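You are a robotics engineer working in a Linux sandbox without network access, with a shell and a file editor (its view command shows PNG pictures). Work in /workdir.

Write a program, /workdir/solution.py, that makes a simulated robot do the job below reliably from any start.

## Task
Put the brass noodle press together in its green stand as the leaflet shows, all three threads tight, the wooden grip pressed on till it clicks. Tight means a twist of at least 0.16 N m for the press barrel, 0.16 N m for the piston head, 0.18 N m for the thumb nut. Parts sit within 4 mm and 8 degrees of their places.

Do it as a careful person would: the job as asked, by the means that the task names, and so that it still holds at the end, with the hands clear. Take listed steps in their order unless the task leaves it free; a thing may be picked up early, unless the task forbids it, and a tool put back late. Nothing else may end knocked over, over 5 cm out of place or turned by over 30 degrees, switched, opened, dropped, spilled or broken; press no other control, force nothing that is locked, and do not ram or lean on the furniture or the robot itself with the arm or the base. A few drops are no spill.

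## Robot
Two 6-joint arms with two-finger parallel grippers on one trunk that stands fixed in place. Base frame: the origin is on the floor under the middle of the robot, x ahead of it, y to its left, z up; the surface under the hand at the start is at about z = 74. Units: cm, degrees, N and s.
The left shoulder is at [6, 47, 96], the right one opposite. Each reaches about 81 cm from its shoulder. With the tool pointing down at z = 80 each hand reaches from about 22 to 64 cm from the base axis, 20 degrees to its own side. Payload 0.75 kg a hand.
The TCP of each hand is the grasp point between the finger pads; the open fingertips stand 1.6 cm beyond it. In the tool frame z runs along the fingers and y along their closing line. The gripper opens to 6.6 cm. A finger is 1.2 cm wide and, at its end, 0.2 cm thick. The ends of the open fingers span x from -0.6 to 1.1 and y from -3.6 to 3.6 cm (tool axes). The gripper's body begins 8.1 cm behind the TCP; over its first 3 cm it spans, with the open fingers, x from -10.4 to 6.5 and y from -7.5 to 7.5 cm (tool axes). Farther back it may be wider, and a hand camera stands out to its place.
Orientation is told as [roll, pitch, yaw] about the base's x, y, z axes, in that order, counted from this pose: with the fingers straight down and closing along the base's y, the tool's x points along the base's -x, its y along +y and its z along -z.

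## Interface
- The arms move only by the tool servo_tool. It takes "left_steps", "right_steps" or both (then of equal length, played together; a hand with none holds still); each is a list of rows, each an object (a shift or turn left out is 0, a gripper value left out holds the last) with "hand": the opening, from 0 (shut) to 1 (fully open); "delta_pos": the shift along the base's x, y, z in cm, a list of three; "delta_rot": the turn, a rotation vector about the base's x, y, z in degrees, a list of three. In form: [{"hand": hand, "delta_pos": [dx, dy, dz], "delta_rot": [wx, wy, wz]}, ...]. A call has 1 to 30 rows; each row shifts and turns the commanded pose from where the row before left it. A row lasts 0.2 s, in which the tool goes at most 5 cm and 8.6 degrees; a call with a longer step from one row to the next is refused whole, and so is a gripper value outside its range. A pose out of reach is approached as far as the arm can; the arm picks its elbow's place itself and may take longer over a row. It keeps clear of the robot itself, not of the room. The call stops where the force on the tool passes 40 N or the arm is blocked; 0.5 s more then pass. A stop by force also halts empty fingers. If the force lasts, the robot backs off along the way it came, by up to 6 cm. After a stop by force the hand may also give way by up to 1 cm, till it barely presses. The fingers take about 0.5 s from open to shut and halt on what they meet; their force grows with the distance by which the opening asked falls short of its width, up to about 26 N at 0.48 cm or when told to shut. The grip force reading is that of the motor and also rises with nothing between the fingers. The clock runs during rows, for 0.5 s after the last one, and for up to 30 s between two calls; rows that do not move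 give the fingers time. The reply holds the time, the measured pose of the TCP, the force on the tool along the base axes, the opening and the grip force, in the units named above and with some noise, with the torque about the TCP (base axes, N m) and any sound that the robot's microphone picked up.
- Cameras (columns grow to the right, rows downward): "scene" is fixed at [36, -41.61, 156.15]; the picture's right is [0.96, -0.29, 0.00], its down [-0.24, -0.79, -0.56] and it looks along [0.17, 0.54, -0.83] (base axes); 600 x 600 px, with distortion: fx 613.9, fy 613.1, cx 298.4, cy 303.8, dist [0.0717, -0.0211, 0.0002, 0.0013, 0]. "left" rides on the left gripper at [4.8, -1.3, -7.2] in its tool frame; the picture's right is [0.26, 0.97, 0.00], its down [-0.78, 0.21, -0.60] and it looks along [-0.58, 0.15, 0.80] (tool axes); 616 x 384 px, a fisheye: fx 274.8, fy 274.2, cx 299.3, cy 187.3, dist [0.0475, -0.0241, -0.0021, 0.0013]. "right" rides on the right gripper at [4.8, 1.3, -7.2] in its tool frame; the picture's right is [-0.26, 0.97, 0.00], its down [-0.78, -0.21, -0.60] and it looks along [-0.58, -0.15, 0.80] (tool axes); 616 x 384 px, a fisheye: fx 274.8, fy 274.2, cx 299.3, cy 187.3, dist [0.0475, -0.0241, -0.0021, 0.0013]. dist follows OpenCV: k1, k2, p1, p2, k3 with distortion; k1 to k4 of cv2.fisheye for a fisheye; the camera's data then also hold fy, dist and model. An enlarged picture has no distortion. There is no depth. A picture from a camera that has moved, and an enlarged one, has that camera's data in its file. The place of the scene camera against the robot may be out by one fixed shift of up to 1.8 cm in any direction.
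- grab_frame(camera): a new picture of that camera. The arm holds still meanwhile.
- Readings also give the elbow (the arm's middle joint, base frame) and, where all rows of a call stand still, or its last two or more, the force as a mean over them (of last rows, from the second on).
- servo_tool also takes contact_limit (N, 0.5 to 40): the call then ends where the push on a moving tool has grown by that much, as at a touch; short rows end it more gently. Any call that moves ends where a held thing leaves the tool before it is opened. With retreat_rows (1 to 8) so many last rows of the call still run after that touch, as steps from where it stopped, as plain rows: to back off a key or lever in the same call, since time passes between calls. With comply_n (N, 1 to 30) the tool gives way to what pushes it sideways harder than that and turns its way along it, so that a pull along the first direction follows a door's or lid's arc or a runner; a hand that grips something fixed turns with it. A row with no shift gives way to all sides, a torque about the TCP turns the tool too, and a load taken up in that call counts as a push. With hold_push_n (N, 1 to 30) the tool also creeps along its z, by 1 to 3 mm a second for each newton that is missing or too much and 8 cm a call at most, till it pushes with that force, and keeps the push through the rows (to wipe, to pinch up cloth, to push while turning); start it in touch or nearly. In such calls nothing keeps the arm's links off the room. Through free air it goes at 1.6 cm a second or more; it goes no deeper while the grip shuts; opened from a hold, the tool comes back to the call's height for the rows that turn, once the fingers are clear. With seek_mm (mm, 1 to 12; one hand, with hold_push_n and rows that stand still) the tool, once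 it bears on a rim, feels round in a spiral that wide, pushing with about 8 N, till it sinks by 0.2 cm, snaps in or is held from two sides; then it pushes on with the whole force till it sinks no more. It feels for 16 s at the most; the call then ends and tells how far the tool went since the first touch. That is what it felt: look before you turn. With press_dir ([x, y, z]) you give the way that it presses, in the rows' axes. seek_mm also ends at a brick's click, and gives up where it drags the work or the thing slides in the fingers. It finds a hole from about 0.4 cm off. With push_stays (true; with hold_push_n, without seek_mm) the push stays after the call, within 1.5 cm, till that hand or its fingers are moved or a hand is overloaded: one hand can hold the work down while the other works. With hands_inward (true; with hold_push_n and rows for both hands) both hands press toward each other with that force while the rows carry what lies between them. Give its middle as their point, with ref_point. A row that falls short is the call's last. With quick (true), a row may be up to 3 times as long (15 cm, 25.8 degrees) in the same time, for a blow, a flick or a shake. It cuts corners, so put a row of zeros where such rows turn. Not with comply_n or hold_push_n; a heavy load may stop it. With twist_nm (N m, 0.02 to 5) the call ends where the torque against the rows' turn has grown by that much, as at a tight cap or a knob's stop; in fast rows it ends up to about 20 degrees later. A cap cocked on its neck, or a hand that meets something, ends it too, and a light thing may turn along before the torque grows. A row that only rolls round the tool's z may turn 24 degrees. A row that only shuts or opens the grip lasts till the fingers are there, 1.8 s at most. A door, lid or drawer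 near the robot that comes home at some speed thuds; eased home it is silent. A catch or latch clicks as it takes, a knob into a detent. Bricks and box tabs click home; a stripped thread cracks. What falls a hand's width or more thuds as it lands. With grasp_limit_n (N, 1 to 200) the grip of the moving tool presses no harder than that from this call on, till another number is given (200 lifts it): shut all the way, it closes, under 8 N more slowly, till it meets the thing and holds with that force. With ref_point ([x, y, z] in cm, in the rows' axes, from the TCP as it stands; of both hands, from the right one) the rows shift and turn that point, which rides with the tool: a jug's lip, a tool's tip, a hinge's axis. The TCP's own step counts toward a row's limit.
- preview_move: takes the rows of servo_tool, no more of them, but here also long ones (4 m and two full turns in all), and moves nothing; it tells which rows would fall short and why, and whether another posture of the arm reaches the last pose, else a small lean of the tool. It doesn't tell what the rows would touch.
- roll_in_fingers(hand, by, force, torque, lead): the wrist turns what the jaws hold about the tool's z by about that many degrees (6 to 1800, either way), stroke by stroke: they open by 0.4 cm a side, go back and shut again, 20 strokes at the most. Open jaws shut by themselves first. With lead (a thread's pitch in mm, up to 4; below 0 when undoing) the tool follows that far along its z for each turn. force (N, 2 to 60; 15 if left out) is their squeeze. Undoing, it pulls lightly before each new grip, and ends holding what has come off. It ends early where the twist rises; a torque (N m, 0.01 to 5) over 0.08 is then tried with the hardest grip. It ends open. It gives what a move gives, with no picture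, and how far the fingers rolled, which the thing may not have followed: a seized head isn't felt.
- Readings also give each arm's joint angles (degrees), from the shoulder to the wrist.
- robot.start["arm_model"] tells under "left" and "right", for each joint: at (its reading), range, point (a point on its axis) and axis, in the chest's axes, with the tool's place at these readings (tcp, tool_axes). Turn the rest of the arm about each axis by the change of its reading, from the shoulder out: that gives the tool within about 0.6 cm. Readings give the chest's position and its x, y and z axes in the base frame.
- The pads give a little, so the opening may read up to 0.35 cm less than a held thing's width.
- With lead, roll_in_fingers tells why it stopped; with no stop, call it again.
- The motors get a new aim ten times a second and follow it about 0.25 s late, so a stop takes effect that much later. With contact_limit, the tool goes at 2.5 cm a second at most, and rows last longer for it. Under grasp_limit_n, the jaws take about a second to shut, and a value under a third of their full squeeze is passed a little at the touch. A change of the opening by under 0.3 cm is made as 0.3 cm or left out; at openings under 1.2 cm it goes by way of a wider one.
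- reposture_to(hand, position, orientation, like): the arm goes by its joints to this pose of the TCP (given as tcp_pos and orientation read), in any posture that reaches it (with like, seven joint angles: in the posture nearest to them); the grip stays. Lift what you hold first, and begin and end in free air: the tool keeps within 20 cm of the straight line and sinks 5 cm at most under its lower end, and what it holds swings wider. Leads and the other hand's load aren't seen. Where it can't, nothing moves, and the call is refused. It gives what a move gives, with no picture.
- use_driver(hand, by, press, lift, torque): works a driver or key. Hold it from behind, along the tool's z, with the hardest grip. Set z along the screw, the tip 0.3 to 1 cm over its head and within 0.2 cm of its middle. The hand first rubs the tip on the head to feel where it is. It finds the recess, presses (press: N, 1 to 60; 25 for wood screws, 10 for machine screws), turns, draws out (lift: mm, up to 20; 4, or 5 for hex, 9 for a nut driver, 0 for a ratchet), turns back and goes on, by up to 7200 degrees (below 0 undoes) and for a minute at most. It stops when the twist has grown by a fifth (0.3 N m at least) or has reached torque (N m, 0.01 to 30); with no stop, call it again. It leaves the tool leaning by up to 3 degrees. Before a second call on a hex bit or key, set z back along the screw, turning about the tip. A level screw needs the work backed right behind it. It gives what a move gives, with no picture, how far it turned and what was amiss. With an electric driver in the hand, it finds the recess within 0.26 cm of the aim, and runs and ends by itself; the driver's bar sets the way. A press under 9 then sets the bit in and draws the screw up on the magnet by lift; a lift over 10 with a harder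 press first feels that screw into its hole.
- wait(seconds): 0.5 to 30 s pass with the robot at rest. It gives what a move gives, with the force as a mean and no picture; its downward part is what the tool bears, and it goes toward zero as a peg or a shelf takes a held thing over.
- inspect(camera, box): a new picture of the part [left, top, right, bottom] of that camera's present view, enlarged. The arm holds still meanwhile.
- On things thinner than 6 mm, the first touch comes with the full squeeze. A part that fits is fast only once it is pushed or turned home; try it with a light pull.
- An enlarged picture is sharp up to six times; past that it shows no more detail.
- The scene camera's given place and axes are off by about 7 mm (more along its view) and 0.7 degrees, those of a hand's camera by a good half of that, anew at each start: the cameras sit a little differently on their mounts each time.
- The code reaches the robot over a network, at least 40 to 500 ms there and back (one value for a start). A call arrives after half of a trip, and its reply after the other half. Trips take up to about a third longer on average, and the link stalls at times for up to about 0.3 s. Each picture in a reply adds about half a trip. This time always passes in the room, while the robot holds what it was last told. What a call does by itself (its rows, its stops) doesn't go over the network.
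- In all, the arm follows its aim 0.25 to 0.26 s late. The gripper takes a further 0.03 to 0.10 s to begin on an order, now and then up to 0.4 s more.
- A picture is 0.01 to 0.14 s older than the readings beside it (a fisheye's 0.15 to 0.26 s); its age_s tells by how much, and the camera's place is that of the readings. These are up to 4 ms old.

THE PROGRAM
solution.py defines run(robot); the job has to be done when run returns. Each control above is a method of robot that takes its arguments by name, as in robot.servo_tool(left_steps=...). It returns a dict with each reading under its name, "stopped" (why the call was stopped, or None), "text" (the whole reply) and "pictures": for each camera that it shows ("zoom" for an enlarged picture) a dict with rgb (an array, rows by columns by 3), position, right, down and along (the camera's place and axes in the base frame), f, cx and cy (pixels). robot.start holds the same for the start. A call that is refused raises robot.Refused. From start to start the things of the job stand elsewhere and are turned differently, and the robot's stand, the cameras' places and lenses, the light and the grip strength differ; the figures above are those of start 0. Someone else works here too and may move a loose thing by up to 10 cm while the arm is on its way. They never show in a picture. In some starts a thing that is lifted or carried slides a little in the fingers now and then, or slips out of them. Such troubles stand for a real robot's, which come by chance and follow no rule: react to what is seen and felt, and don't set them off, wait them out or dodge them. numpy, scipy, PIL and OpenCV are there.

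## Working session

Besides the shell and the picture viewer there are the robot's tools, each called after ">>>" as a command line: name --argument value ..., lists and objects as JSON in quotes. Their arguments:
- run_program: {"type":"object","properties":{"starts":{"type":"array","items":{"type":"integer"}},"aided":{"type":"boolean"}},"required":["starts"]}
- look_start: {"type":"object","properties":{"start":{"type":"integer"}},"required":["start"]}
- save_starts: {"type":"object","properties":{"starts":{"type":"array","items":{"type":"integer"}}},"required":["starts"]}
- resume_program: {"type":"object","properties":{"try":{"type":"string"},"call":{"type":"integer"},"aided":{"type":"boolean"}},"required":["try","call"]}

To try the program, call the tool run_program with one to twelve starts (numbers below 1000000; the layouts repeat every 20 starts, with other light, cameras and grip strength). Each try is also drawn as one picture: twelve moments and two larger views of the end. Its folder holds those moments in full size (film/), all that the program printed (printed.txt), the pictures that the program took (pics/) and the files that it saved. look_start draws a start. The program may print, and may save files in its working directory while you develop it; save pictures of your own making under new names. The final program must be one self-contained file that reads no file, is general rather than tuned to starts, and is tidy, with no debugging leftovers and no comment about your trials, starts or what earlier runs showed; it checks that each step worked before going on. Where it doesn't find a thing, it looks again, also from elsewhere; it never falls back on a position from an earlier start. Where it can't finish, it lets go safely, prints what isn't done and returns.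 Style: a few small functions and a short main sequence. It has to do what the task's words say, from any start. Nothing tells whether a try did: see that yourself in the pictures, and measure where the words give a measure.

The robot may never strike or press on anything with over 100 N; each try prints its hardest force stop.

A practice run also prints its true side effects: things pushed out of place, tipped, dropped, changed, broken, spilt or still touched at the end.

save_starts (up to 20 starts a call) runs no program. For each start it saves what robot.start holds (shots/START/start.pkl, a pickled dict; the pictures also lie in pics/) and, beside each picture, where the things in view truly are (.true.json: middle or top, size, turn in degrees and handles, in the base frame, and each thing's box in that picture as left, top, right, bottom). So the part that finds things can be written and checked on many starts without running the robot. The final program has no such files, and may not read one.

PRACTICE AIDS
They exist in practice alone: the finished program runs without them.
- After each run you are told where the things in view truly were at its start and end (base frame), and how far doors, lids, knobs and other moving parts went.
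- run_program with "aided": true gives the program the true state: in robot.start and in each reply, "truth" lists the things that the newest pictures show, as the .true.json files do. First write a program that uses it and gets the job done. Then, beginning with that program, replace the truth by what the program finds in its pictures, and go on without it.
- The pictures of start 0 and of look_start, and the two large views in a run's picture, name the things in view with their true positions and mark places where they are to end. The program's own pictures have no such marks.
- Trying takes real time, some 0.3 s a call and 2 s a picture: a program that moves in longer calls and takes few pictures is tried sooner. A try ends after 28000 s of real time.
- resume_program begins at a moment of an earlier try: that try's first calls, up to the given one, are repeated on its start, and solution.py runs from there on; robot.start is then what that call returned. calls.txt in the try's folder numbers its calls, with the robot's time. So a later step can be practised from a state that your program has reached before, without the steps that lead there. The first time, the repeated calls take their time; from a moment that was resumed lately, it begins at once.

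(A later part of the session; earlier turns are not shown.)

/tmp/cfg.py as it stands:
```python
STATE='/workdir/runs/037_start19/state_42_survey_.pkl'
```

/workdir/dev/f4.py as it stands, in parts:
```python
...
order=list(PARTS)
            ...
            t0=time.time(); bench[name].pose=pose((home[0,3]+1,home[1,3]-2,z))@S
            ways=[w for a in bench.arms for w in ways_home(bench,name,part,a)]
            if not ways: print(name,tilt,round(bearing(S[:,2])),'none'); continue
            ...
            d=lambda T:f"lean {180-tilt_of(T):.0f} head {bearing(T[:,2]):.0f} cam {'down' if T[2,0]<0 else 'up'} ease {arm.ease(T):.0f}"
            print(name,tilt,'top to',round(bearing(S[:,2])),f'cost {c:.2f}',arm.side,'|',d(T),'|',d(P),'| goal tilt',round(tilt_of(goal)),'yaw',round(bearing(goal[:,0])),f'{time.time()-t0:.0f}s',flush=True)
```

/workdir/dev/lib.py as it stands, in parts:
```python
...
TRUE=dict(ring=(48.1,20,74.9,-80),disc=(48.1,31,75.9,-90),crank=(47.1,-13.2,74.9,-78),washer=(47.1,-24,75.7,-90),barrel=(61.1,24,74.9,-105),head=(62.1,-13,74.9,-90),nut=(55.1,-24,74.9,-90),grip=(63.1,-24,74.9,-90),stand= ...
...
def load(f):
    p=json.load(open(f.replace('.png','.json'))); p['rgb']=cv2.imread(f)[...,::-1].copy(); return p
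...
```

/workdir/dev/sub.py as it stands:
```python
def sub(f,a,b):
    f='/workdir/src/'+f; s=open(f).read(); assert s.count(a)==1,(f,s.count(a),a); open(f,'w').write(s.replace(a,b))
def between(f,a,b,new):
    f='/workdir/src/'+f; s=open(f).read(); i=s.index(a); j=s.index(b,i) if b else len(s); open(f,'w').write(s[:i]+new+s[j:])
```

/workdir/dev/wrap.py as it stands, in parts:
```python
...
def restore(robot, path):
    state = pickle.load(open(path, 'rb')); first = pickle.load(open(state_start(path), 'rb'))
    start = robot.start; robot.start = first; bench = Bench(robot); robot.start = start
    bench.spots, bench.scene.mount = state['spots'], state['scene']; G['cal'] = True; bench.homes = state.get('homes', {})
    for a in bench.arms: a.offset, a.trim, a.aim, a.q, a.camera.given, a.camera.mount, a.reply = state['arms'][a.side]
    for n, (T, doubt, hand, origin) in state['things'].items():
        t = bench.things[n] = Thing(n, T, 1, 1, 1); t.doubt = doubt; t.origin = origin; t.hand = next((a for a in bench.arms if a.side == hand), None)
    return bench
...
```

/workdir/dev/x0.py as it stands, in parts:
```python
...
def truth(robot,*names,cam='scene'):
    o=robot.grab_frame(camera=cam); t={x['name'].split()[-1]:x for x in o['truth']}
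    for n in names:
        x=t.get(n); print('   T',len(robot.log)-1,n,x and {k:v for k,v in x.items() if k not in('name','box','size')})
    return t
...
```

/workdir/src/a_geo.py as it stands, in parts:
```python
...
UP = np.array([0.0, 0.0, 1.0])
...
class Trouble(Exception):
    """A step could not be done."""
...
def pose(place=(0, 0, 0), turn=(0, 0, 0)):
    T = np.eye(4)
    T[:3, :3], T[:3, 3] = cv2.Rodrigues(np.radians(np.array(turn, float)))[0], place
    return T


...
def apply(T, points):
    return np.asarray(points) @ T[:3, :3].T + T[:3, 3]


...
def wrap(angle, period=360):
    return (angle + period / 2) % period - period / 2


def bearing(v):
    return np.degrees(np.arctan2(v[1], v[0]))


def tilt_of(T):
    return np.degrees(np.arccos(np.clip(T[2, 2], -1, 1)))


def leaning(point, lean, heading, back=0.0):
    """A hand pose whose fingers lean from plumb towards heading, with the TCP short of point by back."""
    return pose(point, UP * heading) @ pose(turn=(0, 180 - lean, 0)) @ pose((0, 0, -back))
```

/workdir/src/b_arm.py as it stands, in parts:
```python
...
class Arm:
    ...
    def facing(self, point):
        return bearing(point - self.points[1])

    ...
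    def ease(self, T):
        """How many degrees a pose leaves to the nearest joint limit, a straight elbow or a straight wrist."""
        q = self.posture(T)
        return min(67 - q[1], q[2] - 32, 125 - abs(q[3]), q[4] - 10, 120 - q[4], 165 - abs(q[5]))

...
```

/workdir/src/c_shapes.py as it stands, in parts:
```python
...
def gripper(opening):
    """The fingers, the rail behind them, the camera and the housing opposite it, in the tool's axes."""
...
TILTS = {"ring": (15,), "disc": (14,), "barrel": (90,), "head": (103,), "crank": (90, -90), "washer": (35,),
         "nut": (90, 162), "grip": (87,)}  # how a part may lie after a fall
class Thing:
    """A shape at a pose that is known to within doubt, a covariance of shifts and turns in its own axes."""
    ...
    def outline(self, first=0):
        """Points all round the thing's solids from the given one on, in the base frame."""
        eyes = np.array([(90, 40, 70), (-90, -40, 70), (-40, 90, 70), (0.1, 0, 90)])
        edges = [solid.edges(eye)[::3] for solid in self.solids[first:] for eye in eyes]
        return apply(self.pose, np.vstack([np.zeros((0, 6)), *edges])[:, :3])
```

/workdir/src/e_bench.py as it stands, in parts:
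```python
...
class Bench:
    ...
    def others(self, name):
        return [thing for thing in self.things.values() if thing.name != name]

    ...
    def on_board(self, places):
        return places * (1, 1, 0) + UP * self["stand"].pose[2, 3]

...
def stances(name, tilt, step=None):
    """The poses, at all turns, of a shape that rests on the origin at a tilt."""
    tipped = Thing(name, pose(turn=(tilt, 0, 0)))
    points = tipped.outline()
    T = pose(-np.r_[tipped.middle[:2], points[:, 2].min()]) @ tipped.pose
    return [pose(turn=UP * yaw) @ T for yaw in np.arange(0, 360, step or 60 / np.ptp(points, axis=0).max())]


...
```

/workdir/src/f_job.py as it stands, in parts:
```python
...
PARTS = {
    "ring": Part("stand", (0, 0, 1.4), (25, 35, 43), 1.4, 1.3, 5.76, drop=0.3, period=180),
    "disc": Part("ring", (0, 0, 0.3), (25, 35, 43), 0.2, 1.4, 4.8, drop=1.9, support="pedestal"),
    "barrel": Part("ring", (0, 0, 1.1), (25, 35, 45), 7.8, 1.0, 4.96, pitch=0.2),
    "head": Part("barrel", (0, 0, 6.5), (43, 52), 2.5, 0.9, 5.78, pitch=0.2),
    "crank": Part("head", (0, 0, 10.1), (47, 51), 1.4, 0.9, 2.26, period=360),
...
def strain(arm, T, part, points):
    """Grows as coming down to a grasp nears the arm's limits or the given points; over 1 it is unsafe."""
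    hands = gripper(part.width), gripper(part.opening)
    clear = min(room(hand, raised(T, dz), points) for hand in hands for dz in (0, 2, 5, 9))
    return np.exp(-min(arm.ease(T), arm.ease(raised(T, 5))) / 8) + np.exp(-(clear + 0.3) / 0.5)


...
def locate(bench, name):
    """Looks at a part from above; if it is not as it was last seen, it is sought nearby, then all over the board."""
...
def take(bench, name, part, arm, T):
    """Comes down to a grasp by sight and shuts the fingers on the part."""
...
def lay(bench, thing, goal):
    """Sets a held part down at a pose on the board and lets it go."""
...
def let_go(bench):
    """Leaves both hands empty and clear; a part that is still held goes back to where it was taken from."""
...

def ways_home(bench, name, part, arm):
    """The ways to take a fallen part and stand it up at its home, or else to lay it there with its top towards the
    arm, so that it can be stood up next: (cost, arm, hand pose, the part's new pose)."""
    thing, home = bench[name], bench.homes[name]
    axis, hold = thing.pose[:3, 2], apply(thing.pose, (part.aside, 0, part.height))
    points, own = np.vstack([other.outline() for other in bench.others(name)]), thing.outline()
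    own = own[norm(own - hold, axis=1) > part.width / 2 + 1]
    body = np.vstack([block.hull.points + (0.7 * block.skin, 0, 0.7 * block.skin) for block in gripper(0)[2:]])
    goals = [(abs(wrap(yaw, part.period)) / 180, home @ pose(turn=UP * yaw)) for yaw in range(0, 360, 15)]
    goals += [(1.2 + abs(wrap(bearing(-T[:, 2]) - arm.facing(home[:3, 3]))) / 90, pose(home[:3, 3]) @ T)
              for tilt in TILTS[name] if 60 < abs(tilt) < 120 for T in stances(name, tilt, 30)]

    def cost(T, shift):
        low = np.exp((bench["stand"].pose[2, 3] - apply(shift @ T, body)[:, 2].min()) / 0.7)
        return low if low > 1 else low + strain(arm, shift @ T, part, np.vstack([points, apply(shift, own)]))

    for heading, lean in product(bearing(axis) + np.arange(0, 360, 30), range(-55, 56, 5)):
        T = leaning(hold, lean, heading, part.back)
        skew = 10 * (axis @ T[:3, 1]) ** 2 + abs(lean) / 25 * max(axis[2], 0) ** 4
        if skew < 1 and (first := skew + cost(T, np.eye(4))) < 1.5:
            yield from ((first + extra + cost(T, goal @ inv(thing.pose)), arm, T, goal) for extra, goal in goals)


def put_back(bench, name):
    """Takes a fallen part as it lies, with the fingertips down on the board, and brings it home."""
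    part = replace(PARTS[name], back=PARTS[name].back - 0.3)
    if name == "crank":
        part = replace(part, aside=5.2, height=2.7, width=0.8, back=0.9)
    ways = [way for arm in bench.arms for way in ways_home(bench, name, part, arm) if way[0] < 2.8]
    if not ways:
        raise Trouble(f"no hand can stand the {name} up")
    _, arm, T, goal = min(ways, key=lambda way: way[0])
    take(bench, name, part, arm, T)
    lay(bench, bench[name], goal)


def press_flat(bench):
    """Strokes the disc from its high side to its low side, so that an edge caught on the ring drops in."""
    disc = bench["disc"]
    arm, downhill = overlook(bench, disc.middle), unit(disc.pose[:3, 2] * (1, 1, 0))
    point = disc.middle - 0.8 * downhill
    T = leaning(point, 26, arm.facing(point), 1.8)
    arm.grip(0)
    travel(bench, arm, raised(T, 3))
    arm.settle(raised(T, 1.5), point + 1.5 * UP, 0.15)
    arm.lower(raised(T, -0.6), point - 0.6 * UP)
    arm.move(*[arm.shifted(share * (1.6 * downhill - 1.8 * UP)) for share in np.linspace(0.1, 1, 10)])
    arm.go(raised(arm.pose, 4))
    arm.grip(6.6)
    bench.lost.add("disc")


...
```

```bash
cd /workdir; cat > /tmp/e1.py <<'EOF'
exec(open('/workdir/dev/sub.py').read())
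between('f_job.py', 'def ways_home(', 'def press_flat(', '''def ways_home(bench, name, part, arm):
    """The ways to take a fallen part and stand it up at its home, or else to lay it there with its top towards the
    arm, so that it can be stood up next: (cost, arm, hand pose, the part's new pose)."""
    thing, home, hold = bench[name], bench.homes[name], (part.aside, 0, part.height)
    points, own = np.vstack([other.outline() for other in bench.others(name)]), apply(inv(thing.pose), thing.outline())
    own = own[norm(own[:, :2] - hold[:2], axis=1) > part.width / 2 + 0.3]
    body = np.vstack([block.hull.points + (0.7 * block.skin, 0, 0.7 * block.skin) for block in gripper(0)[2:]])
    goals = [(abs(wrap(yaw, part.period)) / 180, home @ pose(turn=UP * yaw)) for yaw in range(0, 360, 15)]
    goals += [(1.2 + abs(wrap(bearing(-T[:, 2]) - arm.facing(home[:3, 3]))) / 90, pose(home[:3, 3]) @ T)
              for tilt in TILTS[name] if 60 < abs(tilt) < 120 for T in stances(name, tilt, 30)]

    def cost(P, grasp):
        T = P @ grasp
        clear = apply(T, body)[:, 2].min() - bench["stand"].pose[2, 3]
        if clear < 0.2 or abs(T[2, 1]) > 0.35:
            return 9
        return np.exp(-clear) + 6 * T[2, 1] ** 2 + strain(arm, T, part, np.vstack([points, apply(P, own)]))

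    for lean, heading, roll in product(range(0, 150, 5), range(0, 360, 15), (0, 180)):
        grasp = leaning(hold, lean, heading, part.back) @ pose(turn=UP * roll)
        if (first := cost(thing.pose, grasp) + lean / 25 * bool(part.support)) < 1.5:
            yield from ((first + extra + cost(goal, grasp), arm, thing.pose @ grasp, goal) for extra, goal in goals)


def put_back(bench, name):
    """Takes a fallen part as it lies, with the fingertips down on the board, and brings it home."""
    part = replace(PARTS[name], back=PARTS[name].back - 0.3)
    if name == "crank":
        part = replace(part, aside=5.2, height=2.7, width=0.8, back=0.9)
    ways = [way for arm in bench.arms for way in ways_home(bench, name, part, arm) if way[0] < 2.8]
    if not ways:
        raise Trouble(f"no hand can stand the {name} up")
    _, arm, T, goal = min(ways, key=lambda way: way[0])
    take(bench, name, part, arm, T)
    lay(bench, bench[name], goal)


''')
EOF
python3 /tmp/e1.py; (timeout 560 python3 dev/f4.py grip crank > /tmp/o1.txt &  timeout 560 python3 dev/f4.py barrel head nut > /tmp/o2.txt; wait); cat /tmp/o1.txt /tmp/o2.txt
```

```text
grip 87 top to -90 cost 1.32 right | lean 35 head 68 cam up ease 8 | lean 55 head 45 cam down ease 16 | goal tilt 0 yaw 120 13s
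grip 87 top to -30 cost 3.46 right | lean 33 head -30 cam down ease 7 | lean 33 head 60 cam down ease 11 | goal tilt 87 yaw 150 13s
grip 87 top to 30 cost 3.25 right | lean 28 head 30 cam down ease 14 | lean 28 head 60 cam down ease 10 | goal tilt 87 yaw 150 12s
grip 87 top to 90 cost 3.46 right | lean 16 head -26 cam down ease 3 | lean 16 head 64 cam down ease 5 | goal tilt 87 yaw -90 9s
grip 87 top to 150 cost 0.85 right | lean 37 head -30 cam up ease 9 | lean 50 head -15 cam down ease 14 | goal tilt 0 yaw 75 18s
grip 87 top to -150 cost 0.85 right | lean 32 head 30 cam up ease 11 | lean 55 head 45 cam down ease 16 | goal tilt 0 yaw 135 15s
crank 90 top to -90 cost 1.14 right | lean 35 head 90 cam up ease 16 | lean 55 head 117 cam down ease 17 | goal tilt 0 yaw -153 42s
crank 90 top to -30 cost 2.24 right | lean 5 head -30 cam up ease 5 | lean 5 head -150 cam up ease 15 | goal tilt 90 yaw -60 25s
crank 90 top to 30 cost 2.14 right | lean 0 head -26 cam down ease 13 | lean 0 head -176 cam down ease 10 | goal tilt 90 yaw -30 23s
crank 90 top to 90 cost 1.61 right | lean 10 head -90 cam down ease 18 | lean 10 head 30 cam down ease 24 | goal tilt 90 yaw -60 47s
crank 90 top to 150 cost 1.04 right | lean 35 head -30 cam up ease 26 | lean 55 head 117 cam down ease 17 | goal tilt 0 yaw -153 69s
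crank 90 top to -150 cost 1.52 right | lean 15 head 30 cam down ease 25 | lean 15 head 30 cam down ease 26 | goal tilt 90 yaw -60 33s
crank -90 top to 90 cost 2.18 right | lean 5 head 90 cam up ease 8 | lean 5 head -120 cam up ease 17 | goal tilt 90 yaw 150 25s
crank -90 top to 150 cost 0.94 right | lean 35 head -30 cam up ease 9 | lean 55 head -3 cam down ease 22 | goal tilt 0 yaw -93 44s
crank -90 top to -150 cost 1.27 right | lean 30 head 30 cam up ease 6 | lean 60 head -3 cam down ease 16 | goal tilt 0 yaw -93 33s
crank -90 top to -90 cost 0.64 right | lean 35 head 90 cam up ease 26 | lean 55 head -3 cam down ease 22 | goal tilt 0 yaw -93 55s
crank -90 top to -30 cost 0.94 right | lean 35 head 150 cam up ease 9 | lean 55 head -3 cam down ease 22 | goal tilt 0 yaw -93 42s
crank -90 top to 30 cost 2.19 right | lean 0 head 3 cam down ease 16 | lean 0 head -117 cam down ease 24 | goal tilt 90 yaw 180 15s
barrel 90 top to -90 cost 1.65 left | lean 16 head 19 cam up ease 2 | lean 85 head -60 cam down ease 8 | goal tilt 0 yaw 15 22s
barrel 90 top to -30 cost 3.06 left | lean 35 head -30 cam down ease 15 | lean 35 head 30 cam down ease 11 | goal tilt 90 yaw 120 13s
barrel 90 top to 30 cost 2.19 left | lean 16 head -41 cam down ease 5 | lean 95 head -60 cam down ease 2 | goal tilt 0 yaw 45 18s
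barrel 90 top to 90 cost 0.53 left | lean 30 head -90 cam up ease 6 | lean 60 head 15 cam down ease 23 | goal tilt 0 yaw 105 37s
barrel 90 top to 150 cost 0.28 left | lean 25 head -30 cam down ease 19 | lean 65 head 15 cam up ease 22 | goal tilt 0 yaw 105 26s
barrel 90 top to -150 cost 0.25 left | lean 30 head 30 cam up ease 14 | lean 60 head 15 cam down ease 23 | goal tilt 0 yaw 105 51s
head 103 top to -90 cost 3.28 right | lean 45 head 72 cam down ease 3 | lean 45 head 12 cam down ease 5 | goal tilt 103 yaw -60 11s
head 103 top to -30 cost 4.08 right | lean 30 head -7 cam down ease 8 | lean 30 head -7 cam down ease 7 | goal tilt 103 yaw 60 17s
head 103 top to 30 cost 3.23 right | lean 32 head 30 cam down ease 15 | lean 32 head -0 cam down ease 13 | goal tilt 103 yaw 90 16s
head 103 top to 90 cost 4.05 right | lean 30 head 67 cam down ease 8 | lean 30 head 67 cam down ease 8 | goal tilt 103 yaw 180 16s
head 103 top to 150 cost 2.23 right | lean 45 head -12 cam up ease 3 | lean 60 head 0 cam down ease 8 | goal tilt 0 yaw 105 13s
head 103 top to -150 cost 2.01 right | lean 45 head 12 cam up ease 6 | lean 60 head 0 cam down ease 8 | goal tilt 0 yaw 75 19s
nut 90 top to -90 cost 0.85 right | lean 40 head 90 cam up ease 16 | lean 50 head 75 cam down ease 19 | goal tilt 0 yaw 165 29s
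nut 90 top to -30 cost 1.60 right | lean 0 head -86 cam up ease 13 | lean 0 head 154 cam up ease 15 | goal tilt 90 yaw -60 21s
nut 90 top to 30 cost 1.93 right | lean 5 head 30 cam down ease 16 | lean 5 head 180 cam down ease 9 | goal tilt 90 yaw -90 15s
nut 90 top to 90 cost 1.60 right | lean 5 head -90 cam down ease 12 | lean 5 head 30 cam down ease 18 | goal tilt 90 yaw -60 22s
nut 90 top to 150 cost 0.79 right | lean 40 head -30 cam up ease 20 | lean 50 head 75 cam down ease 19 | goal tilt 0 yaw 165 23s
nut 90 top to -150 cost 1.36 right | lean 15 head 30 cam down ease 24 | lean 15 head 30 cam down ease 24 | goal tilt 90 yaw -60 16s
nut 162 top to -90 cost 2.91 right | lean 42 head 90 cam down ease 14 | lean 30 head -60 cam up ease 11 | goal tilt 90 yaw 30 12s
nut 162 top to -30 cost 4.39 right | lean 17 head 150 cam up ease 1 | lean 55 head 90 cam down ease 12 | goal tilt 90 yaw 180 7s
nut 162 top to 30 cost 9.78 right | lean 30 head -62 cam down ease 9 | lean 145 head -150 cam up ease -102 | goal tilt 0 yaw 0 5s
nut 162 top to 90 cost 3.61 right | lean 33 head -69 cam up ease 6 | lean 42 head 103 cam down ease 11 | goal tilt 90 yaw -150 7s
nut 162 top to 150 cost 2.86 right | lean 32 head -30 cam up ease 20 | lean 40 head 90 cam down ease 16 | goal tilt 90 yaw 180 8s
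nut 162 top to -150 cost 3.26 right | lean 43 head 49 cam down ease 12 | lean 33 head 96 cam up ease 16 | goal tilt 90 yaw -150 8s
```

```bash
cd /workdir; cat > /tmp/e1.py <<'EOF'
exec(open('/workdir/dev/sub.py').read())
between('f_job.py', 'def ways_home(', 'def put_back(', '''def goals_for(bench, name, arm, points):
    """Where an arm may put a fallen part, each with a cost: upright at its home or at the nearest vacant one, or else
    lying there with its top towards the arm, so that it can be stood up next."""
    part, home = PARTS[name], bench.homes[name]
    vacant = [T[:3, 3] for T in bench.homes.values() if not part.support and norm(points - T[:3, 3], axis=1).min() > 5]
    for spot in {tuple(home[:3, 3]), tuple(min([home[:3, 3], *vacant], key=lambda spot: norm(spot - arm.points[1])))}:
        for yaw in range(0, 360, 15):
            yield abs(wrap(yaw, part.period)) / 180, pose(spot, UP * (bearing(home[:, 0]) + yaw))
        for T in [T for tilt in TILTS[name] if 60 < abs(tilt) < 120 for T in stances(name, tilt, 30)]:
            yield 1.2 + abs(wrap(bearing(-T[:, 2]) - arm.facing(spot))) / 90, pose(spot) @ T


def ways_home(bench, name, part, arm):
    """The ways for an arm to take a fallen part and put it right: (cost, arm, hand pose, the part's new pose)."""
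    thing, hold = bench[name], (part.aside, 0, part.height)
    points, own = np.vstack([other.outline() for other in bench.others(name)]), apply(inv(thing.pose), thing.outline())
    own, goals = own[norm(own[:, :2] - hold[:2], axis=1) > part.width / 2 + 0.3], list(goals_for(bench, name, arm, points))
    body = np.vstack([block.hull.points + (0.7 * block.skin, 0, 0.7 * block.skin) for block in gripper(0)[2:]])

    def cost(P, grasp):
        T = P @ grasp
        clear = apply(T, body)[:, 2].min() - bench["stand"].pose[2, 3]
        if clear < 0.2 or abs(T[2, 1]) > 0.35 or arm.ease(T) < 0:
            return 9
        return np.exp(-clear) + 6 * T[2, 1] ** 2 + strain(arm, T, part, np.vstack([points, apply(P, own)]))

    for lean, heading, roll in product(range(0, 150, 5), range(0, 360, 15), (0, 180)):
        grasp = leaning(hold, lean, heading, part.back) @ pose(turn=UP * roll)
        if (first := cost(thing.pose, grasp) + lean / 25 * bool(part.support)) < 1.5:
            yield from ((first + extra + cost(goal, grasp), arm, thing.pose @ grasp, goal) for extra, goal in goals)


''')
EOF
python3 /tmp/e1.py; python3 - <<'EOF'
s=open('/workdir/dev/f4.py').read()
s=s.replace("    part = replace(","    for o in order[:order.index(name)]: bench.homes[o]=pose((*(np.array(TRUE[o][:2])-(51.1,4)+bench['stand'].pose[:2,3]),z))\n    if name!='ring' and name!='disc': bench.things['pedestal']=Thing('pedestal',bench.homes['disc'])\n    if order.index(name)>5: bench.things['block']=Thing('block',bench.homes['washer'])\n    part = replace(",1)
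s=s.replace("'yaw',round(bearing(goal[:,0]))","goal[:2,3].round(),'top',round(bearing(goal[:,2]))")
open('/workdir/dev/f4.py','w').write(s)
EOF
(timeout 560 python3 dev/f4.py grip disc washer > /tmp/o1.txt 2>&1 &  timeout 560 python3 dev/f4.py barrel nut > /tmp/o2.txt 2>&1; wait); cat /tmp/o1.txt /tmp/o2.txt
```

```text
grip 87 top to -90 cost 1.23 right | lean 35 head 68 cam up ease 8 | lean 55 head 0 cam down ease 22 | goal tilt 0 [ 47. -12.] top 0 16s
grip 87 top to -30 cost 2.96 right | lean 28 head -30 cam down ease 6 | lean 28 head 120 cam down ease 14 | goal tilt 87 [ 48. -14.] top 120 15s
grip 87 top to 30 cost 2.65 right | lean 18 head 30 cam down ease 9 | lean 18 head 150 cam down ease 9 | goal tilt 87 [ 49. -13.] top 150 12s
grip 87 top to 90 cost 2.69 right | lean 15 head 11 cam up ease 7 | lean 15 head 131 cam up ease 14 | goal tilt 87 [ 49. -11.] top -150 12s
grip 87 top to 150 cost 0.73 right | lean 37 head -30 cam up ease 9 | lean 50 head 0 cam down ease 24 | goal tilt 0 [ 47. -12.] top 0 28s
grip 87 top to -150 cost 0.77 right | lean 32 head 30 cam up ease 11 | lean 55 head 0 cam down ease 22 | goal tilt 0 [ 47. -12.] top 0 29s
disc 14 top to -90 cost 0.08 left | lean 14 head 90 cam up ease 24 | lean 0 head -73 cam up ease 31 | goal tilt 0 [48. 32.] top 0 109s
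disc 14 top to -30 cost 0.22 left | lean 14 head 150 cam down ease 19 | lean 0 head 112 cam down ease 31 | goal tilt 0 [48. 32.] top 0 85s
disc 14 top to 30 cost 0.11 left | lean 14 head -150 cam up ease 22 | lean 0 head -69 cam up ease 31 | goal tilt 0 [48. 32.] top 0 115s
disc 14 top to 90 cost 0.05 left | lean 14 head -90 cam up ease 30 | lean 0 head -76 cam up ease 31 | goal tilt 0 [48. 32.] top 0 106s
barrel 90 top to -90 cost 1.36 left | lean 15 head -0 cam down ease 6 | lean 90 head 30 cam down ease 11 | goal tilt 0 [48. 21.] top 0 14s
barrel 90 top to -30 cost 2.05 left | lean 30 head -30 cam down ease 13 | lean 30 head 180 cam down ease 10 | goal tilt 90 [52. 21.] top 180 11s
barrel 90 top to 30 cost 1.73 left | lean 16 head -41 cam down ease 5 | lean 95 head 30 cam down ease 8 | goal tilt 0 [48. 21.] top 0 14s
barrel 90 top to 90 cost 0.51 left | lean 30 head -90 cam up ease 6 | lean 60 head -90 cam down ease 28 | goal tilt 0 [48. 21.] top 0 44s
barrel 90 top to 150 cost 0.24 left | lean 25 head -30 cam down ease 19 | lean 65 head 15 cam up ease 30 | goal tilt 0 [48. 21.] top 0 30s
barrel 90 top to -150 cost 0.22 left | lean 35 head 30 cam down ease 14 | lean 55 head -75 cam up ease 35 | goal tilt 0 [48. 21.] top 0 56s
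nut 90 top to -90 cost 0.80 right | lean 40 head 90 cam up ease 16 | lean 50 head 0 cam down ease 23 | goal tilt 0 [ 47. -12.] top 0 44s
nut 90 top to -30 cost 1.60 right | lean 0 head -86 cam up ease 13 | lean 0 head 154 cam up ease 15 | goal tilt 90 [ 56. -23.] top -150 34s
nut 90 top to 30 cost 1.93 right | lean 5 head 30 cam down ease 16 | lean 5 head 180 cam down ease 9 | goal tilt 90 [ 56. -23.] top 180 24s
nut 90 top to 90 cost 1.59 right | lean 5 head -90 cam down ease 12 | lean 5 head 30 cam down ease 18 | goal tilt 90 [ 56. -23.] top -150 35s
nut 90 top to 150 cost 0.74 right | lean 40 head -30 cam up ease 20 | lean 50 head 0 cam down ease 23 | goal tilt 0 [ 47. -12.] top 0 62s
nut 90 top to -150 cost 1.35 right | lean 15 head 30 cam down ease 24 | lean 15 head 30 cam down ease 24 | goal tilt 90 [ 56. -23.] top -150 30s
nut 162 top to -90 cost 2.83 right | lean 37 head 90 cam down ease 15 | lean 35 head 120 cam up ease 13 | goal tilt 90 [ 48. -13.] top 120 19s
nut 162 top to -30 cost 4.32 right | lean 23 head 125 cam up ease 6 | lean 52 head -18 cam down ease 17 | goal tilt 90 [ 47. -12.] top -30 6s
nut 162 top to 30 cost 9.78 right | lean 30 head -62 cam down ease 9 | lean 145 head -150 cam up ease -92 | goal tilt 0 [ 47. -12.] top 0 4s
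nut 162 top to 90 cost 3.58 right | lean 28 head -67 cam up ease 8 | lean 47 head 105 cam down ease 15 | goal tilt 90 [ 48. -13.] top 120 7s
nut 162 top to 150 cost 2.80 right | lean 32 head -30 cam up ease 20 | lean 40 head -30 cam down ease 15 | goal tilt 90 [ 47. -12.] top -30 15s
nut 162 top to -150 cost 3.16 right | lean 43 head 49 cam down ease 12 | lean 33 head 126 cam up ease 12 | goal tilt 90 [ 48. -13.] top 150 12s
```

```bash
cd /workdir; cat > /tmp/e1.py <<'EOF'
exec(open('/workdir/dev/sub.py').read())
between('f_job.py', 'def ways_home(', 'def press_flat(', '''def way_home(bench, name, part, arm):
    """The best way for an arm to take a fallen part and put it right: (cost, arm, hand pose, the part's new pose)."""
    thing, hold, best = bench[name], (part.aside, 0, part.height), (9, arm, None, None)
    points, own = np.vstack([other.outline() for other in bench.others(name)]), apply(inv(thing.pose), thing.outline())
    own, goals = own[norm(own[:, :2] - hold[:2], axis=1) > part.width / 2 + 0.3], list(goals_for(bench, name, arm, points))
    body = np.vstack([block.hull.points + (0.7 * block.skin, 0, 0.7 * block.skin) for block in gripper(0)[2:]])

    def cost(P, grasp):
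        T = P @ grasp
        clear = apply(T, body)[:, 2].min() - bench["stand"].pose[2, 3]
        if clear < 0.2 or abs(T[2, 1]) > 0.35 or arm.ease(T) < 0:
            return 9
        total = np.exp(-clear) + 6 * T[2, 1] ** 2 + strain(arm, T, part, np.vstack([points, apply(P, own)]))
        return total if total < 1.5 else 9

    holds = [leaning(hold, lean, heading, part.back) @ pose(turn=UP * roll)
             for lean, heading, roll in product(range(0, 150, 5), range(0, 360, 15), (0, 180))]
    costs = [cost(thing.pose, grasp) + (180 - tilt_of(grasp)) / 25 * bool(part.support) for grasp in holds]
    for index, (extra, goal) in product(np.argsort(costs), goals):
        if (total := costs[index] + extra) < best[0] and (total := total + cost(goal, holds[index])) < best[0]:
            best = total, arm, thing.pose @ holds[index], goal
    return best


def put_back(bench, name):
    """Takes a fallen part as it lies, with the fingertips down on the board, and puts it right."""
    part = replace(PARTS[name], back=PARTS[name].back - 0.3)
    if name == "crank":
        part = replace(part, aside=5.2, height=2.7, width=0.8, back=0.9)
    cost, arm, T, goal = min((way_home(bench, name, part, arm) for arm in bench.arms), key=lambda way: way[0])
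    if cost > 3.5:
        raise Trouble(f"no hand can stand the {name} up")
    take(bench, name, part, arm, T)
    lay(bench, bench[name], goal)


''')
s=open('/workdir/dev/f4.py').read()
s=s.replace("ways=[w for a in bench.arms for w in ways_home(bench,name,part,a)]","ways=[w for a in bench.arms for w in [way_home(bench,name,part,a)] if w[0]<9]")
open('/workdir/dev/f4.py','w').write(s)
EOF
python3 /tmp/e1.py
cat > dev/z3.py <<'EOF'

def experiment(robot):
    bench = restore(robot, STATE); homes = pickle.load(open(STATE.rsplit('/', 1)[0] + '/shots.pkl', 'rb'))[1]
    for n, T in homes.items():
        bench.homes[n] = pose(bench.on_board(T[:3, 3]) + UP * dict(disc=1, washer=0.8).get(n, 0), UP * bearing(T[:, 0]))
    for name in NAMES:
        bench.lost.add(name)
        for _ in range(4):
            try:
                locate(bench, name); T = bench[name].pose
                if tilt_of(T) > 10 or PARTS[name].support and T[2, 3] < bench.homes[name][2, 3] - 0.5: put_back(bench, name)
                else:
                    print(name, 'is right', robot.truth.get(name)); break
            except Trouble as e:
                print(name, e); bench.lost.add(name); let_go(bench)
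                if 'no hand' in str(e): break
    let_go(bench)
EOF
echo "STATE='/workdir/runs/039_start1/state_184_fallen_.pkl'; NAMES=['disc','washer','barrel','grip','nut']" > /tmp/cfg.py; ./mk.sh dev/wrap.py /tmp/cfg.py dev/z3.py; python3 -c "
import pickle; s=pickle.load(open('runs/039_start1/state_184_fallen_.pkl','rb')); print(list(s['things']))"; timeout 300 python3 dev/f4.py washer head
```

```text
['stand', 'barrel', 'head', 'ring', 'disc', 'crank', 'grip', 'nut', 'washer', 'pedestal', 'block']
washer 35 top to -90 cost 0.10 right | lean 35 head 90 cam down ease 27 | lean 0 head -7 cam up ease 27 | goal tilt 0 [ 47. -24.] top 0 8s
washer 35 top to -30 cost 0.42 right | lean 35 head 150 cam down ease 9 | lean 0 head -36 cam up ease 27 | goal tilt 0 [ 47. -24.] top 0 8s
washer 35 top to 30 cost 0.80 right | lean 25 head -150 cam up ease 8 | lean 10 head -15 cam down ease 31 | goal tilt 0 [ 47. -24.] top 0 6s
washer 35 top to 90 cost 0.31 right | lean 35 head -90 cam down ease 12 | lean 0 head -13 cam up ease 27 | goal tilt 0 [ 47. -24.] top 0 5s
washer 35 top to 150 cost 0.09 right | lean 35 head -30 cam down ease 29 | lean 0 head -9 cam up ease 27 | goal tilt 0 [ 47. -24.] top 0 7s
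washer 35 top to -150 cost 0.93 right | lean 20 head 30 cam down ease 9 | lean 15 head -30 cam up ease 30 | goal tilt 0 [ 47. -24.] top 0 5s
washer 0.01 top to -90 cost 0.07 right | lean 0 head 90 cam down ease 26 | lean 0 head 165 cam down ease 27 | goal tilt 0 [ 47. -24.] top 0 25s
head 103 top to -90 cost 3.28 right | lean 45 head 72 cam down ease 3 | lean 45 head 12 cam down ease 5 | goal tilt 103 [68. -9.] top -150 3s
head 103 top to -30 cost 4.08 right | lean 30 head -7 cam down ease 8 | lean 30 head -7 cam down ease 7 | goal tilt 103 [57. -9.] top -30 5s
head 103 top to 30 cost 3.23 right | lean 32 head 30 cam down ease 15 | lean 32 head -0 cam down ease 13 | goal tilt 103 [ 56. -12.] top 0 6s
head 103 top to 90 cost 4.05 right | lean 30 head 67 cam down ease 8 | lean 30 head 67 cam down ease 8 | goal tilt 103 [ 62. -18.] top 90 5s
head 103 top to 150 cost 2.23 right | lean 45 head -12 cam up ease 3 | lean 60 head 0 cam down ease 8 | goal tilt 0 [ 62. -12.] top 0 3s
head 103 top to -150 cost 2.01 right | lean 45 head 12 cam up ease 6 | lean 60 head 0 cam down ease 8 | goal tilt 0 [ 62. -12.] top 0 3s
```

>>> resume_program --try "039_start1" --call 184 --aided true

```text
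start 1: the program ran to its end; ended at 1263 s after 356 calls; force stops 0; side effects: none; picture: runs/040_start1/film.png
truly, at the start (base frame, cm): lugged ring middle [48.1, 20.0, 75.6], turned -80.0 degrees; noodle disc middle [48.1, 31.0, 76.0], turned -90.0 degrees; press crank middle [47.1, -13.2, 76.7], turned -78.0 degrees; steel washer middle [47.1, -24.0, 75.8], turned -90.0 degrees; press barrel middle [61.1, 24.0, 79.1], turned -105.0 degrees; piston head middle [62.1, -13.0, 81.3], turned -90.0 degrees; thumb nut middle [55.1, -24.0, 75.8], turned -90.0 degrees; crank grip middle [63.1, -24.0, 77.1], turned -90.0 degrees; press stand middle [51.1, 4.0, 75.9], turned -90.0 degrees; press board middle [57.1, 4.0, 74.9], turned -90.0 degrees
truly, at the end (base frame, cm): lugged ring middle [48.1, 20.0, 75.6], turned -80.0 degrees; noodle disc middle [48.1, 31.0, 76.0], turned -8.0 degrees; press crank middle [47.5, -12.9, 76.7], turned -97.0 degrees; steel washer middle [47.9, -26.1, 75.9], turned -88.0 degrees; press barrel middle [58.4, 29.0, 77.4], turned -67.0 degrees; piston head middle [62.1, -13.0, 81.3], turned -90.0 degrees; thumb nut middle [53.0, -27.3, 75.8], turned 53.0 degrees; crank grip middle [63.4, -23.9, 76.0], turned -31.0 degrees; yellow napkin middle [52.6, 56.5, 75.6], its own corners [[56.7, 60.0, 74.1], [61.0, 49.7, 75.0], [53.3, 43.6, 74.1], [39.4, 67.2, 74.1]], 34% lying open; press stand middle [51.1, 4.0, 75.9], turned -90.0 degrees
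disc is right {'name': 'noodle disc', 'centre': [48.1, 31.0, 76.0], 'size': [4.8, 4.8, 0.2], 'yaw': -8.0, 'tilt': 0, 'foot_top_z': [75.9, 76.1]}
washer the fingers missed the washer
washer the washer is not to be seen
washer the washer is not to be seen
washer the washer is not to be seen
barrel no hand can stand the barrel up
nut is right {'name': 'thumb nut', 'centre': [53.0, -27.3, 75.8], 'size': [2.6, 2.5, 1.8], 'yaw': 53.0, 'tilt': 161, 'foot_top_z': [74.5, 77.2]}
calls 357 real 1217
```

```bash
cd /workdir; cut -c1-260 runs/040_start1/notes.txt | head -230
```

```text
locate ['', 'disc'] call 0 t=362.4
search_round ['', 'disc'] call 0 t=362.4
   search True [48.13 34.55 75.02] tilt 0 dir -48 TRUE [47.8, 34.8, 75.0] yaw -90.0 tilt 0
  look 8 left disc  True m=0.57 moved [ 0.03  0.04 -0.09  0.02 -0.11 -0.01] sd [0.02 0.01 0.04] ERR [ 0.03 -0.07  0.01  0.    0.09  0.  ]
put_back ['', 'disc'] call 8 t=None
take ['', 'disc', '', 'left', ''] call 8 t=None
    grip left calls 9-9 6.6 -> 6.61 TRUE [47.8, 34.8, 75.0] yaw -90.0 tilt 0
  look 11 left disc  True m=0.61 moved [ 0.01 -0.   -0.03 -0.04  0.01  0.  ] sd [0.01 0.01 0.02] ERR [ 0.04 -0.07 -0.02  0.    0.06  0.  ]
    settle left calls 12-14 miss [-0.06  0.    0.  ] rot [ 0.12 -0.2  -0.05]
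  look 15 left disc  True m=0.61 moved [-0.02 -0.   -0.02 -0.02  0.01  0.  ] sd [0.01 0.01 0.02] ERR [ 0.02 -0.07 -0.03  0.    0.05  0.  ]
    settle left calls 16-17 miss [-0.06 -0.03  0.08] rot [ 0.12 -0.2   0.06]
    lower left calls 18-23 miss [-0.07 -0.06 -0.38] F [ 0.  -1.2  5.3]
    grip left calls 24-24 0 -> 4.63 TRUE [47.9, 34.8, 75.1] yaw -90.0 tilt 2
lay ['', '', ''] call 24 t=446.4
  look 27 left disc held True m=0.67 moved [ 0.16  0.14  0.12  1.9  -0.26 -0.01] sd [0.01 0.01 0.02] ERR [ 0.03 -0.01 -0.04  0.    2.03  2.  ]
    settle left calls 28-29 miss [ 0.03 -0.02  0.03] rot [ 0.18 -0.32 -0.08]
    lower left calls 30-37 miss [-0.06  0.   -0.09] F [-2.5  0.   5.4]
    grip left calls 38-38 6.13 -> 6.12 TRUE [48.1, 31.0, 76.0] yaw -8.0 tilt 0
locate ['', 'disc'] call 38 t=471.0
  look 40 left disc  True m=0.66 moved [ 0.04 -0.04 -0.03 -0.04 -0.04 -0.  ] sd [0.01 0.02 0.04] ERR [ 0.03 -0.06 -0.03  0.    0.06  0.  ]
locate ['', 'washer'] call 40 t=None
search_round ['', 'washer'] call 40 t=None
   search True [ 47.22 -24.91  75.95] tilt 40 dir -91 TRUE [47.5, -24.8, 75.7] yaw -89.0 tilt 40
  look 48 right washer  True m=0.69 moved [ 0.01 -0.11  0.02  0.03  0.04  0.66] sd [0.03 0.04 0.08] ERR [ 0.08 -0.09  0.36  0.   39.6  40.  ]
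put_back ['', 'washer'] call 48 t=None
take ['', 'washer', '', 'right', ''] call 48 t=None
    grip right calls 49-49 4.36 -> 4.37 TRUE [47.5, -24.8, 75.7] yaw -89.0 tilt 40
  look 51 right washer  True m=0.64 moved [ 0.1  -0.03 -0.08 -0.39  0.06  0.37] sd [0.01 0.01 0.03] ERR [ 0.18 -0.12  0.28  0.   39.21 40.  ]
    settle right calls 52-54 miss [-0.11  0.    0.01] rot [ 0.09  0.12 -0.04]
  look 55 right washer  True m=0.66 moved [ 0.03 -0.   -0.   -0.26  0.04  0.25] sd [0.   0.01 0.03] ERR [ 0.21 -0.12  0.28  0.   38.95 40.  ]
    settle right calls 56-55 miss [-0.09  0.06 -0.01] rot [-0.08  0.24  0.08]
    lower right calls 56-61 miss [-0.24  0.11 -0.36] F [ 1.  -1.1  2. ]
   >> 62 servo_tool stopped in row 3 (right hand): the held thing left the tool; the commanded pose is now the measured one
    grip right calls 62-62 0 -> 0.25 TRUE [47.9, -26.0, 75.9] yaw -87.0 tilt 90
take TROUBLE the fingers missed the washer call 62
put_back TROUBLE the fingers missed the washer call 62
let_go [''] call 62 t=535.4
    grip left calls 63-63 6.6 -> 6.61 TRUE [47.9, -26.0, 75.9] yaw -87.0 tilt 90
    grip left calls 64-64 6.6 -> 6.61 TRUE [47.9, -26.0, 75.9] yaw -87.0 tilt 90
    grip right calls 65-65 1.75 -> 1.76 TRUE [47.9, -26.1, 75.9] yaw -88.0 tilt 90
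    grip right calls 67-67 6.6 -> 6.61 TRUE [47.9, -26.1, 75.9] yaw -88.0 tilt 90
locate ['', 'washer'] call 67 t=545.9
search_round ['', 'washer'] call 67 t=545.9
   search True [ 53.37 -27.43  75.63] tilt 34 dir 178 TRUE [47.9, -26.1, 75.9] yaw -88.0 tilt 90
  look 75 right washer  False m=0.13 moved [-1.03 -0.84  0.47  0.36 -0.1   2.2 ] sd [0.03 0.05 0.17] ERR [ 4.82 -1.99  0.28  0.   33.84 90.  ]
survey ['', '', False] call 75 t=None
   found washer None
survey ['', '', True] call 84 t=None
   found washer (array([ 53.59, -27.69,  75.84]), -109)
  look 105 right washer  False m=0.13 moved [-0.68 -0.2  -0.26 -0.14 -1.6   0.92] sd [0.06 0.08 0.2 ] ERR [ 4.93 -1.77 -0.2   0.   36.69 90.  ]
locate TROUBLE the washer is not to be seen call 105
let_go [''] call 105 t=None
    grip left calls 106-106 6.6 -> 6.61 TRUE [47.9, -26.1, 75.9] yaw -88.0 tilt 90
    grip right calls 108-108 6.6 -> 6.61 TRUE [47.9, -26.1, 75.9] yaw -88.0 tilt 90
locate ['', 'washer'] call 108 t=644.5
search_round ['', 'washer'] call 108 t=644.5
   search False [ 51.53 -28.54  79.81] tilt 33 dir 170 TRUE [47.9, -26.1, 75.9] yaw -88.0 tilt 90
survey ['', '', False] call 113 t=None
   found washer None
survey ['', '', True] call 122 t=None
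   found washer (array([ 53.59, -27.67,  75.87]), -108)
  look 143 right washer  False m=0.16 moved [-0.49  0.1  -1.02  2.95 -1.    7.79] sd [0.04 0.08 0.21] ERR [ 5.12 -1.47 -0.93  0.   35.29 90.  ]
locate TROUBLE the washer is not to be seen call 143
let_go [''] call 143 t=None
    grip left calls 144-144 6.6 -> 6.61 TRUE [47.9, -26.1, 75.9] yaw -88.0 tilt 90
    grip right calls 146-146 6.6 -> 6.61 TRUE [47.9, -26.1, 75.9] yaw -88.0 tilt 90
locate ['', 'washer'] call 146 t=739.1
search_round ['', 'washer'] call 146 t=739.1
   search False [ 52.2  -28.65  77.03] tilt 27 dir 177 TRUE [47.9, -26.1, 75.9] yaw -88.0 tilt 90
survey ['', '', False] call 151 t=None
   found washer None
survey ['', '', True] call 160 t=None
   found washer (array([ 53.67, -27.63,  75.78]), -109)
  look 181 right washer  False m=0.15 moved [-0.57 -0.24 -0.66  1.14  0.86  2.06] sd [0.05 0.08 0.2 ] ERR [ 5.12 -1.75 -0.65  0.   33.96 90.  ]
locate TROUBLE the washer is not to be seen call 181
let_go [''] call 181 t=None
    grip left calls 182-182 6.6 -> 6.61 TRUE [47.9, -26.1, 75.9] yaw -88.0 tilt 90
    grip right calls 184-184 6.6 -> 6.61 TRUE [47.9, -26.1, 75.9] yaw -88.0 tilt 90
locate ['', 'barrel'] call 184 t=832.8
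search_round ['', 'barrel'] call 184 t=832.8
   search False [ 61.35 -13.69  79.72] tilt 5 dir 130 TRUE [58.4, 29.0, 77.4] yaw -67.0 tilt 90
survey ['', '', False] call 189 t=None
   found barrel None
survey ['', '', True] call 198 t=None
   found barrel (array([ 77.89, -13.13,  76.39]), -175)
  look 218 right barrel  True m=0.59 moved [ 1.46  0.58 -1.48  2.52  0.13  6.04] sd [0.03 0.03 0.  ] ERR [ 20.16 -37.44  -2.01   0.    83.43  90.  ]
put_back ['', 'barrel'] call 218 t=None
put_back TROUBLE no hand can stand the barrel up call 218
let_go [''] call 218 t=None
    grip left calls 219-219 6.6 -> 6.61 TRUE [58.4, 29.0, 77.4] yaw -67.0 tilt 90
    grip right calls 221-221 6.6 -> 6.61 TRUE [58.4, 29.0, 77.4] yaw -67.0 tilt 90
locate ['', 'grip'] call 221 t=963.9
search_round ['', 'grip'] call 221 t=963.9
   search True [ 63.87 -26.8   76.31] tilt 85 dir 10 TRUE [64.3, -26.4, 76.0] yaw -82.0 tilt 87
  look 228 right grip  True m=0.44 moved [-0.09 -0.02  0.04 -0.07  0.5  -0.36] sd [0.01 0.05 0.01] ERR [-0.01 -0.14  0.33  0.   85.25 87.  ]
put_back ['', 'grip'] call 228 t=None
take ['', 'grip', '', 'right', ''] call 228 t=None
    grip right calls 229-229 4.300000000000001 -> 4.3 TRUE [64.3, -26.4, 76.0] yaw -82.0 tilt 87
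  look 231 right grip  True m=0.43 moved [ 0.11 -0.19 -0.09  0.04 -0.27  0.28] sd [0.01 0.02 0.01] ERR [ 0.1  -0.32  0.26  0.   84.98 87.  ]
    settle right calls 232-235 miss [ 0.06  0.02 -0.  ] rot [-0.09 -0.02 -0.16]
  look 236 right grip  True m=0.42 moved [ 0.1  -0.08 -0.05  0.03 -0.22  0.53] sd [0.01 0.02 0.01] ERR [ 0.19 -0.38  0.22  0.   84.76 87.  ]
    settle right calls 237-237 miss [ 0.   -0.1  -0.05] rot [-0.2  -0.04 -0.24]
    lower right calls 238-242 miss [-0.3   0.05 -0.6 ] F [-4.2 -1.7  2.3]
    grip right calls 243-243 0 -> 1.93 TRUE [64.7, -27.0, 76.6] yaw -73.0 tilt 98
lay ['', '', ''] call 243 t=1027.8
  look 246 right grip held True m=0.45 moved [  0.7    0.04   1.33 -12.4    7.6   -1.74] sd [0.01 0.01 0.02] ERR [  0.18  -0.1    0.33   0.   101.52 101.  ]
    settle right calls 247-249 miss [-0.    0.    0.02] rot [-0.04  0.67 -0.25]
    lower right calls 250-252 miss [-0.28 -0.07 -0.99] F [-1.9  0.4  1.1]
    grip right calls 253-253 3.41 -> 3.38 TRUE [63.3, -23.7, 76.0] yaw -31.0 tilt 87
locate ['', 'grip'] call 253 t=1046.9
  look 255 right grip  True m=0.41 moved [ 0.05  0.14  0.19  0.36 -0.2  -0.12] sd [0.01 0.05 0.01] ERR [ 0.02 -0.1   0.28  0.   86.59 87.  ]
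put_back ['', 'grip'] call 255 t=None
take ['', 'grip', '', 'right', ''] call 255 t=None
    grip right calls 256-256 4.300000000000001 -> 4.3 TRUE [63.3, -23.7, 76.0] yaw -31.0 tilt 87
  look 258 right grip  True m=0.41 moved [-0.01 -0.16 -0.33  0.27 -0.17  0.62] sd [0.01 0.02 0.01] ERR [-0.01 -0.25 -0.03  0.   86.28 87.  ]
    settle right calls 259-260 miss [ 0.09 -0.03 -0.08] rot [-0.21  0.09 -0.08]
  look 261 right grip  True m=0.45 moved [ 0.26  0.16  0.28  0.17 -0.1   0.83] sd [0.01 0.02 0.02] ERR [ 0.22 -0.08  0.25  0.   86.08 87.  ]
    settle right calls 262-262 miss [0.01 0.06 0.22] rot [-0.15 -0.04 -0.18]
    lower right calls 263-267 miss [-0.36  0.01 -0.53] F [-7.5 -2.   3.2]
    grip right calls 268-268 0 -> 2.12 TRUE [63.6, -24.0, 76.3] yaw -40.0 tilt 81
lay ['', '', ''] call 268 t=1083.5
  look 271 right grip held True m=0.53 moved [ 0.46 -0.17  1.   -8.06  5.09 -1.54] sd [0.01 0.01 0.02] ERR [ 0.2  -0.05  0.29  0.   96.27 96.  ]
    settle right calls 272-274 miss [0.09 0.01 0.13] rot [ 0.28 -1.4  -0.75]
    lower right calls 275-278 miss [-0.61 -0.12 -0.97] F [ 4.3  2.3 -0.2]
    grip right calls 279-279 3.41 -> 3.35 TRUE [63.7, -23.7, 76.0] yaw -31.0 tilt 87
locate ['', 'grip'] call 279 t=1102.6
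  look 281 right grip  True m=0.45 moved [ 0.47  0.08  0.23  0.3  -0.17  0.92] sd [0.01 0.05 0.01] ERR [ 0.01 -0.13  0.31  0.   86.66 87.  ]
put_back ['', 'grip'] call 281 t=None
take ['', 'grip', '', 'right', ''] call 281 t=None
    grip right calls 282-282 4.300000000000001 -> 4.3 TRUE [63.7, -23.7, 76.0] yaw -31.0 tilt 87
  look 284 right grip  True m=0.46 moved [ 0.17  0.03 -0.02 -0.32  0.18  0.17] sd [0.01 0.02 0.01] ERR [ 0.17 -0.1   0.28  0.   87.03 87.  ]
    settle right calls 285-286 miss [0.05 0.03 0.17] rot [ 0.21 -0.32  0.34]
  look 287 right grip  True m=0.45 moved [ 0.01 -0.03  0.   -0.17  0.1   0.13] sd [0.01 0.02 0.01] ERR [ 0.17 -0.12  0.27  0.   87.23 87.  ]
    settle right calls 288-287 miss [0.05 0.03 0.16] rot [ 0.13 -0.22  0.43]
    lower right calls 288-292 miss [-0.34 -0.   -0.54] F [-3.9 -1.3  1.7]
    grip right calls 293-293 0 -> 2.02 TRUE [64.1, -23.9, 76.2] yaw -29.0 tilt 91
lay ['', '', ''] call 293 t=1132.6
  look 295 right grip held True m=0.46 moved [ 0.54 -0.01  0.18 -1.1   0.71 -0.86] sd [0.01 0.01 0.02] ERR [ 0.3   0.08  0.22  0.   88.37 91.  ]
    settle right calls 296-298 miss [-0.02  0.01  0.01] rot [ 0.09  0.06 -0.38]
    lower right calls 299-302 miss [-0.29 -0.05 -0.52] F [-4.7 -0.5  2.2]
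    grip right calls 303-303 3.52 -> 3.51 TRUE [63.3, -24.1, 76.0] yaw -32.0 tilt 87
locate ['', 'grip'] call 303 t=1151.3
  look 305 right grip  True m=0.41 moved [-0.02 -0.21  0.22  0.31 -0.16 -1.25] sd [0.01 0.05 0.01] ERR [-0.02 -0.07  0.3   0.   86.66 87.  ]
put_back ['', 'grip'] call 305 t=None
take ['', 'grip', '', 'right', ''] call 305 t=None
    grip right calls 306-306 4.300000000000001 -> 4.3 TRUE [63.3, -24.1, 76.0] yaw -32.0 tilt 87
  look 308 right grip  True m=0.45 moved [ 0.18  0.03 -0.03 -0.28  0.17  0.26] sd [0.01 0.02 0.01] ERR [ 0.16 -0.04  0.26  0.   86.98 87.  ]
    settle right calls 309-312 miss [ 0.01 -0.   -0.16] rot [ 0.08 -0.2   0.11]
  look 313 right grip  True m=0.43 moved [ 0.01 -0.01  0.04 -0.17  0.1   0.1 ] sd [0.01 0.02 0.01] ERR [ 0.16 -0.04  0.3   0.   87.17 87.  ]
    settle right calls 314-313 miss [ 0.01  0.04 -0.11] rot [ 0.02 -0.07  0.25]
    lower right calls 314-318 miss [-0.31  0.05 -0.51] F [-4.1 -0.8  2.9]
    grip right calls 319-319 0 -> 2.0 TRUE [63.7, -24.2, 76.3] yaw -35.0 tilt 81
lay ['', '', ''] call 319 t=1189.2
  look 321 right grip held True m=0.42 moved [ 0.63 -0.01  0.04 -3.    1.34  1.13] sd [0.01 0.02 0.02] ERR [ 0.28  0.13 -0.07  0.   90.23 81.  ]
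    settle right calls 322-324 miss [-0.07  0.02  0.02] rot [-0.28  0.93  0.02]
    lower right calls 325-331 miss [-0.32 -0.04 -0.2 ] F [-4.9  0.3  2.3]
    grip right calls 332-332 3.46 -> 3.46 TRUE [63.4, -23.9, 76.0] yaw -31.0 tilt 87
locate ['', 'nut'] call 332 t=1211.8
search_round ['', 'nut'] call 332 t=1211.8
   search True [ 63.56 -15.81  74.66] tilt 0 dir -63 TRUE [53.0, -27.3, 75.8] yaw 53.0 tilt 161
  look 340 right nut  False m=0.00 moved [-2.14  2.8  -0.08 -0.    0.    0.  ] sd [1.65 1.64 0.98] ERR [  8.62  14.58  -0.64   0.     0.01 161.  ]
survey ['', '', False] call 340 t=None
   found nut (array([ 53.21, -26.82,  75.39]), 1)
  look 352 right nut  True m=0.28 moved [ 0.01 -0.67  0.04 -0.03 -0.06 -0.  ] sd [0.05 0.02 0.12] ERR [  0.23  -0.19   0.93   0.     0.07 161.  ]
let_go [''] call 352 t=None
    grip left calls 353-353 6.6 -> 6.61 TRUE [53.0, -27.3, 75.8] yaw 53.0 tilt 161
    grip right calls 354-354 4.970000000000001 -> 4.97 TRUE [53.0, -27.3, 75.8] yaw 53.0 tilt 161
    grip right calls 356-356 6.6 -> 6.57 TRUE [53.0, -27.3, 75.8] yaw 53.0 tilt 161
```

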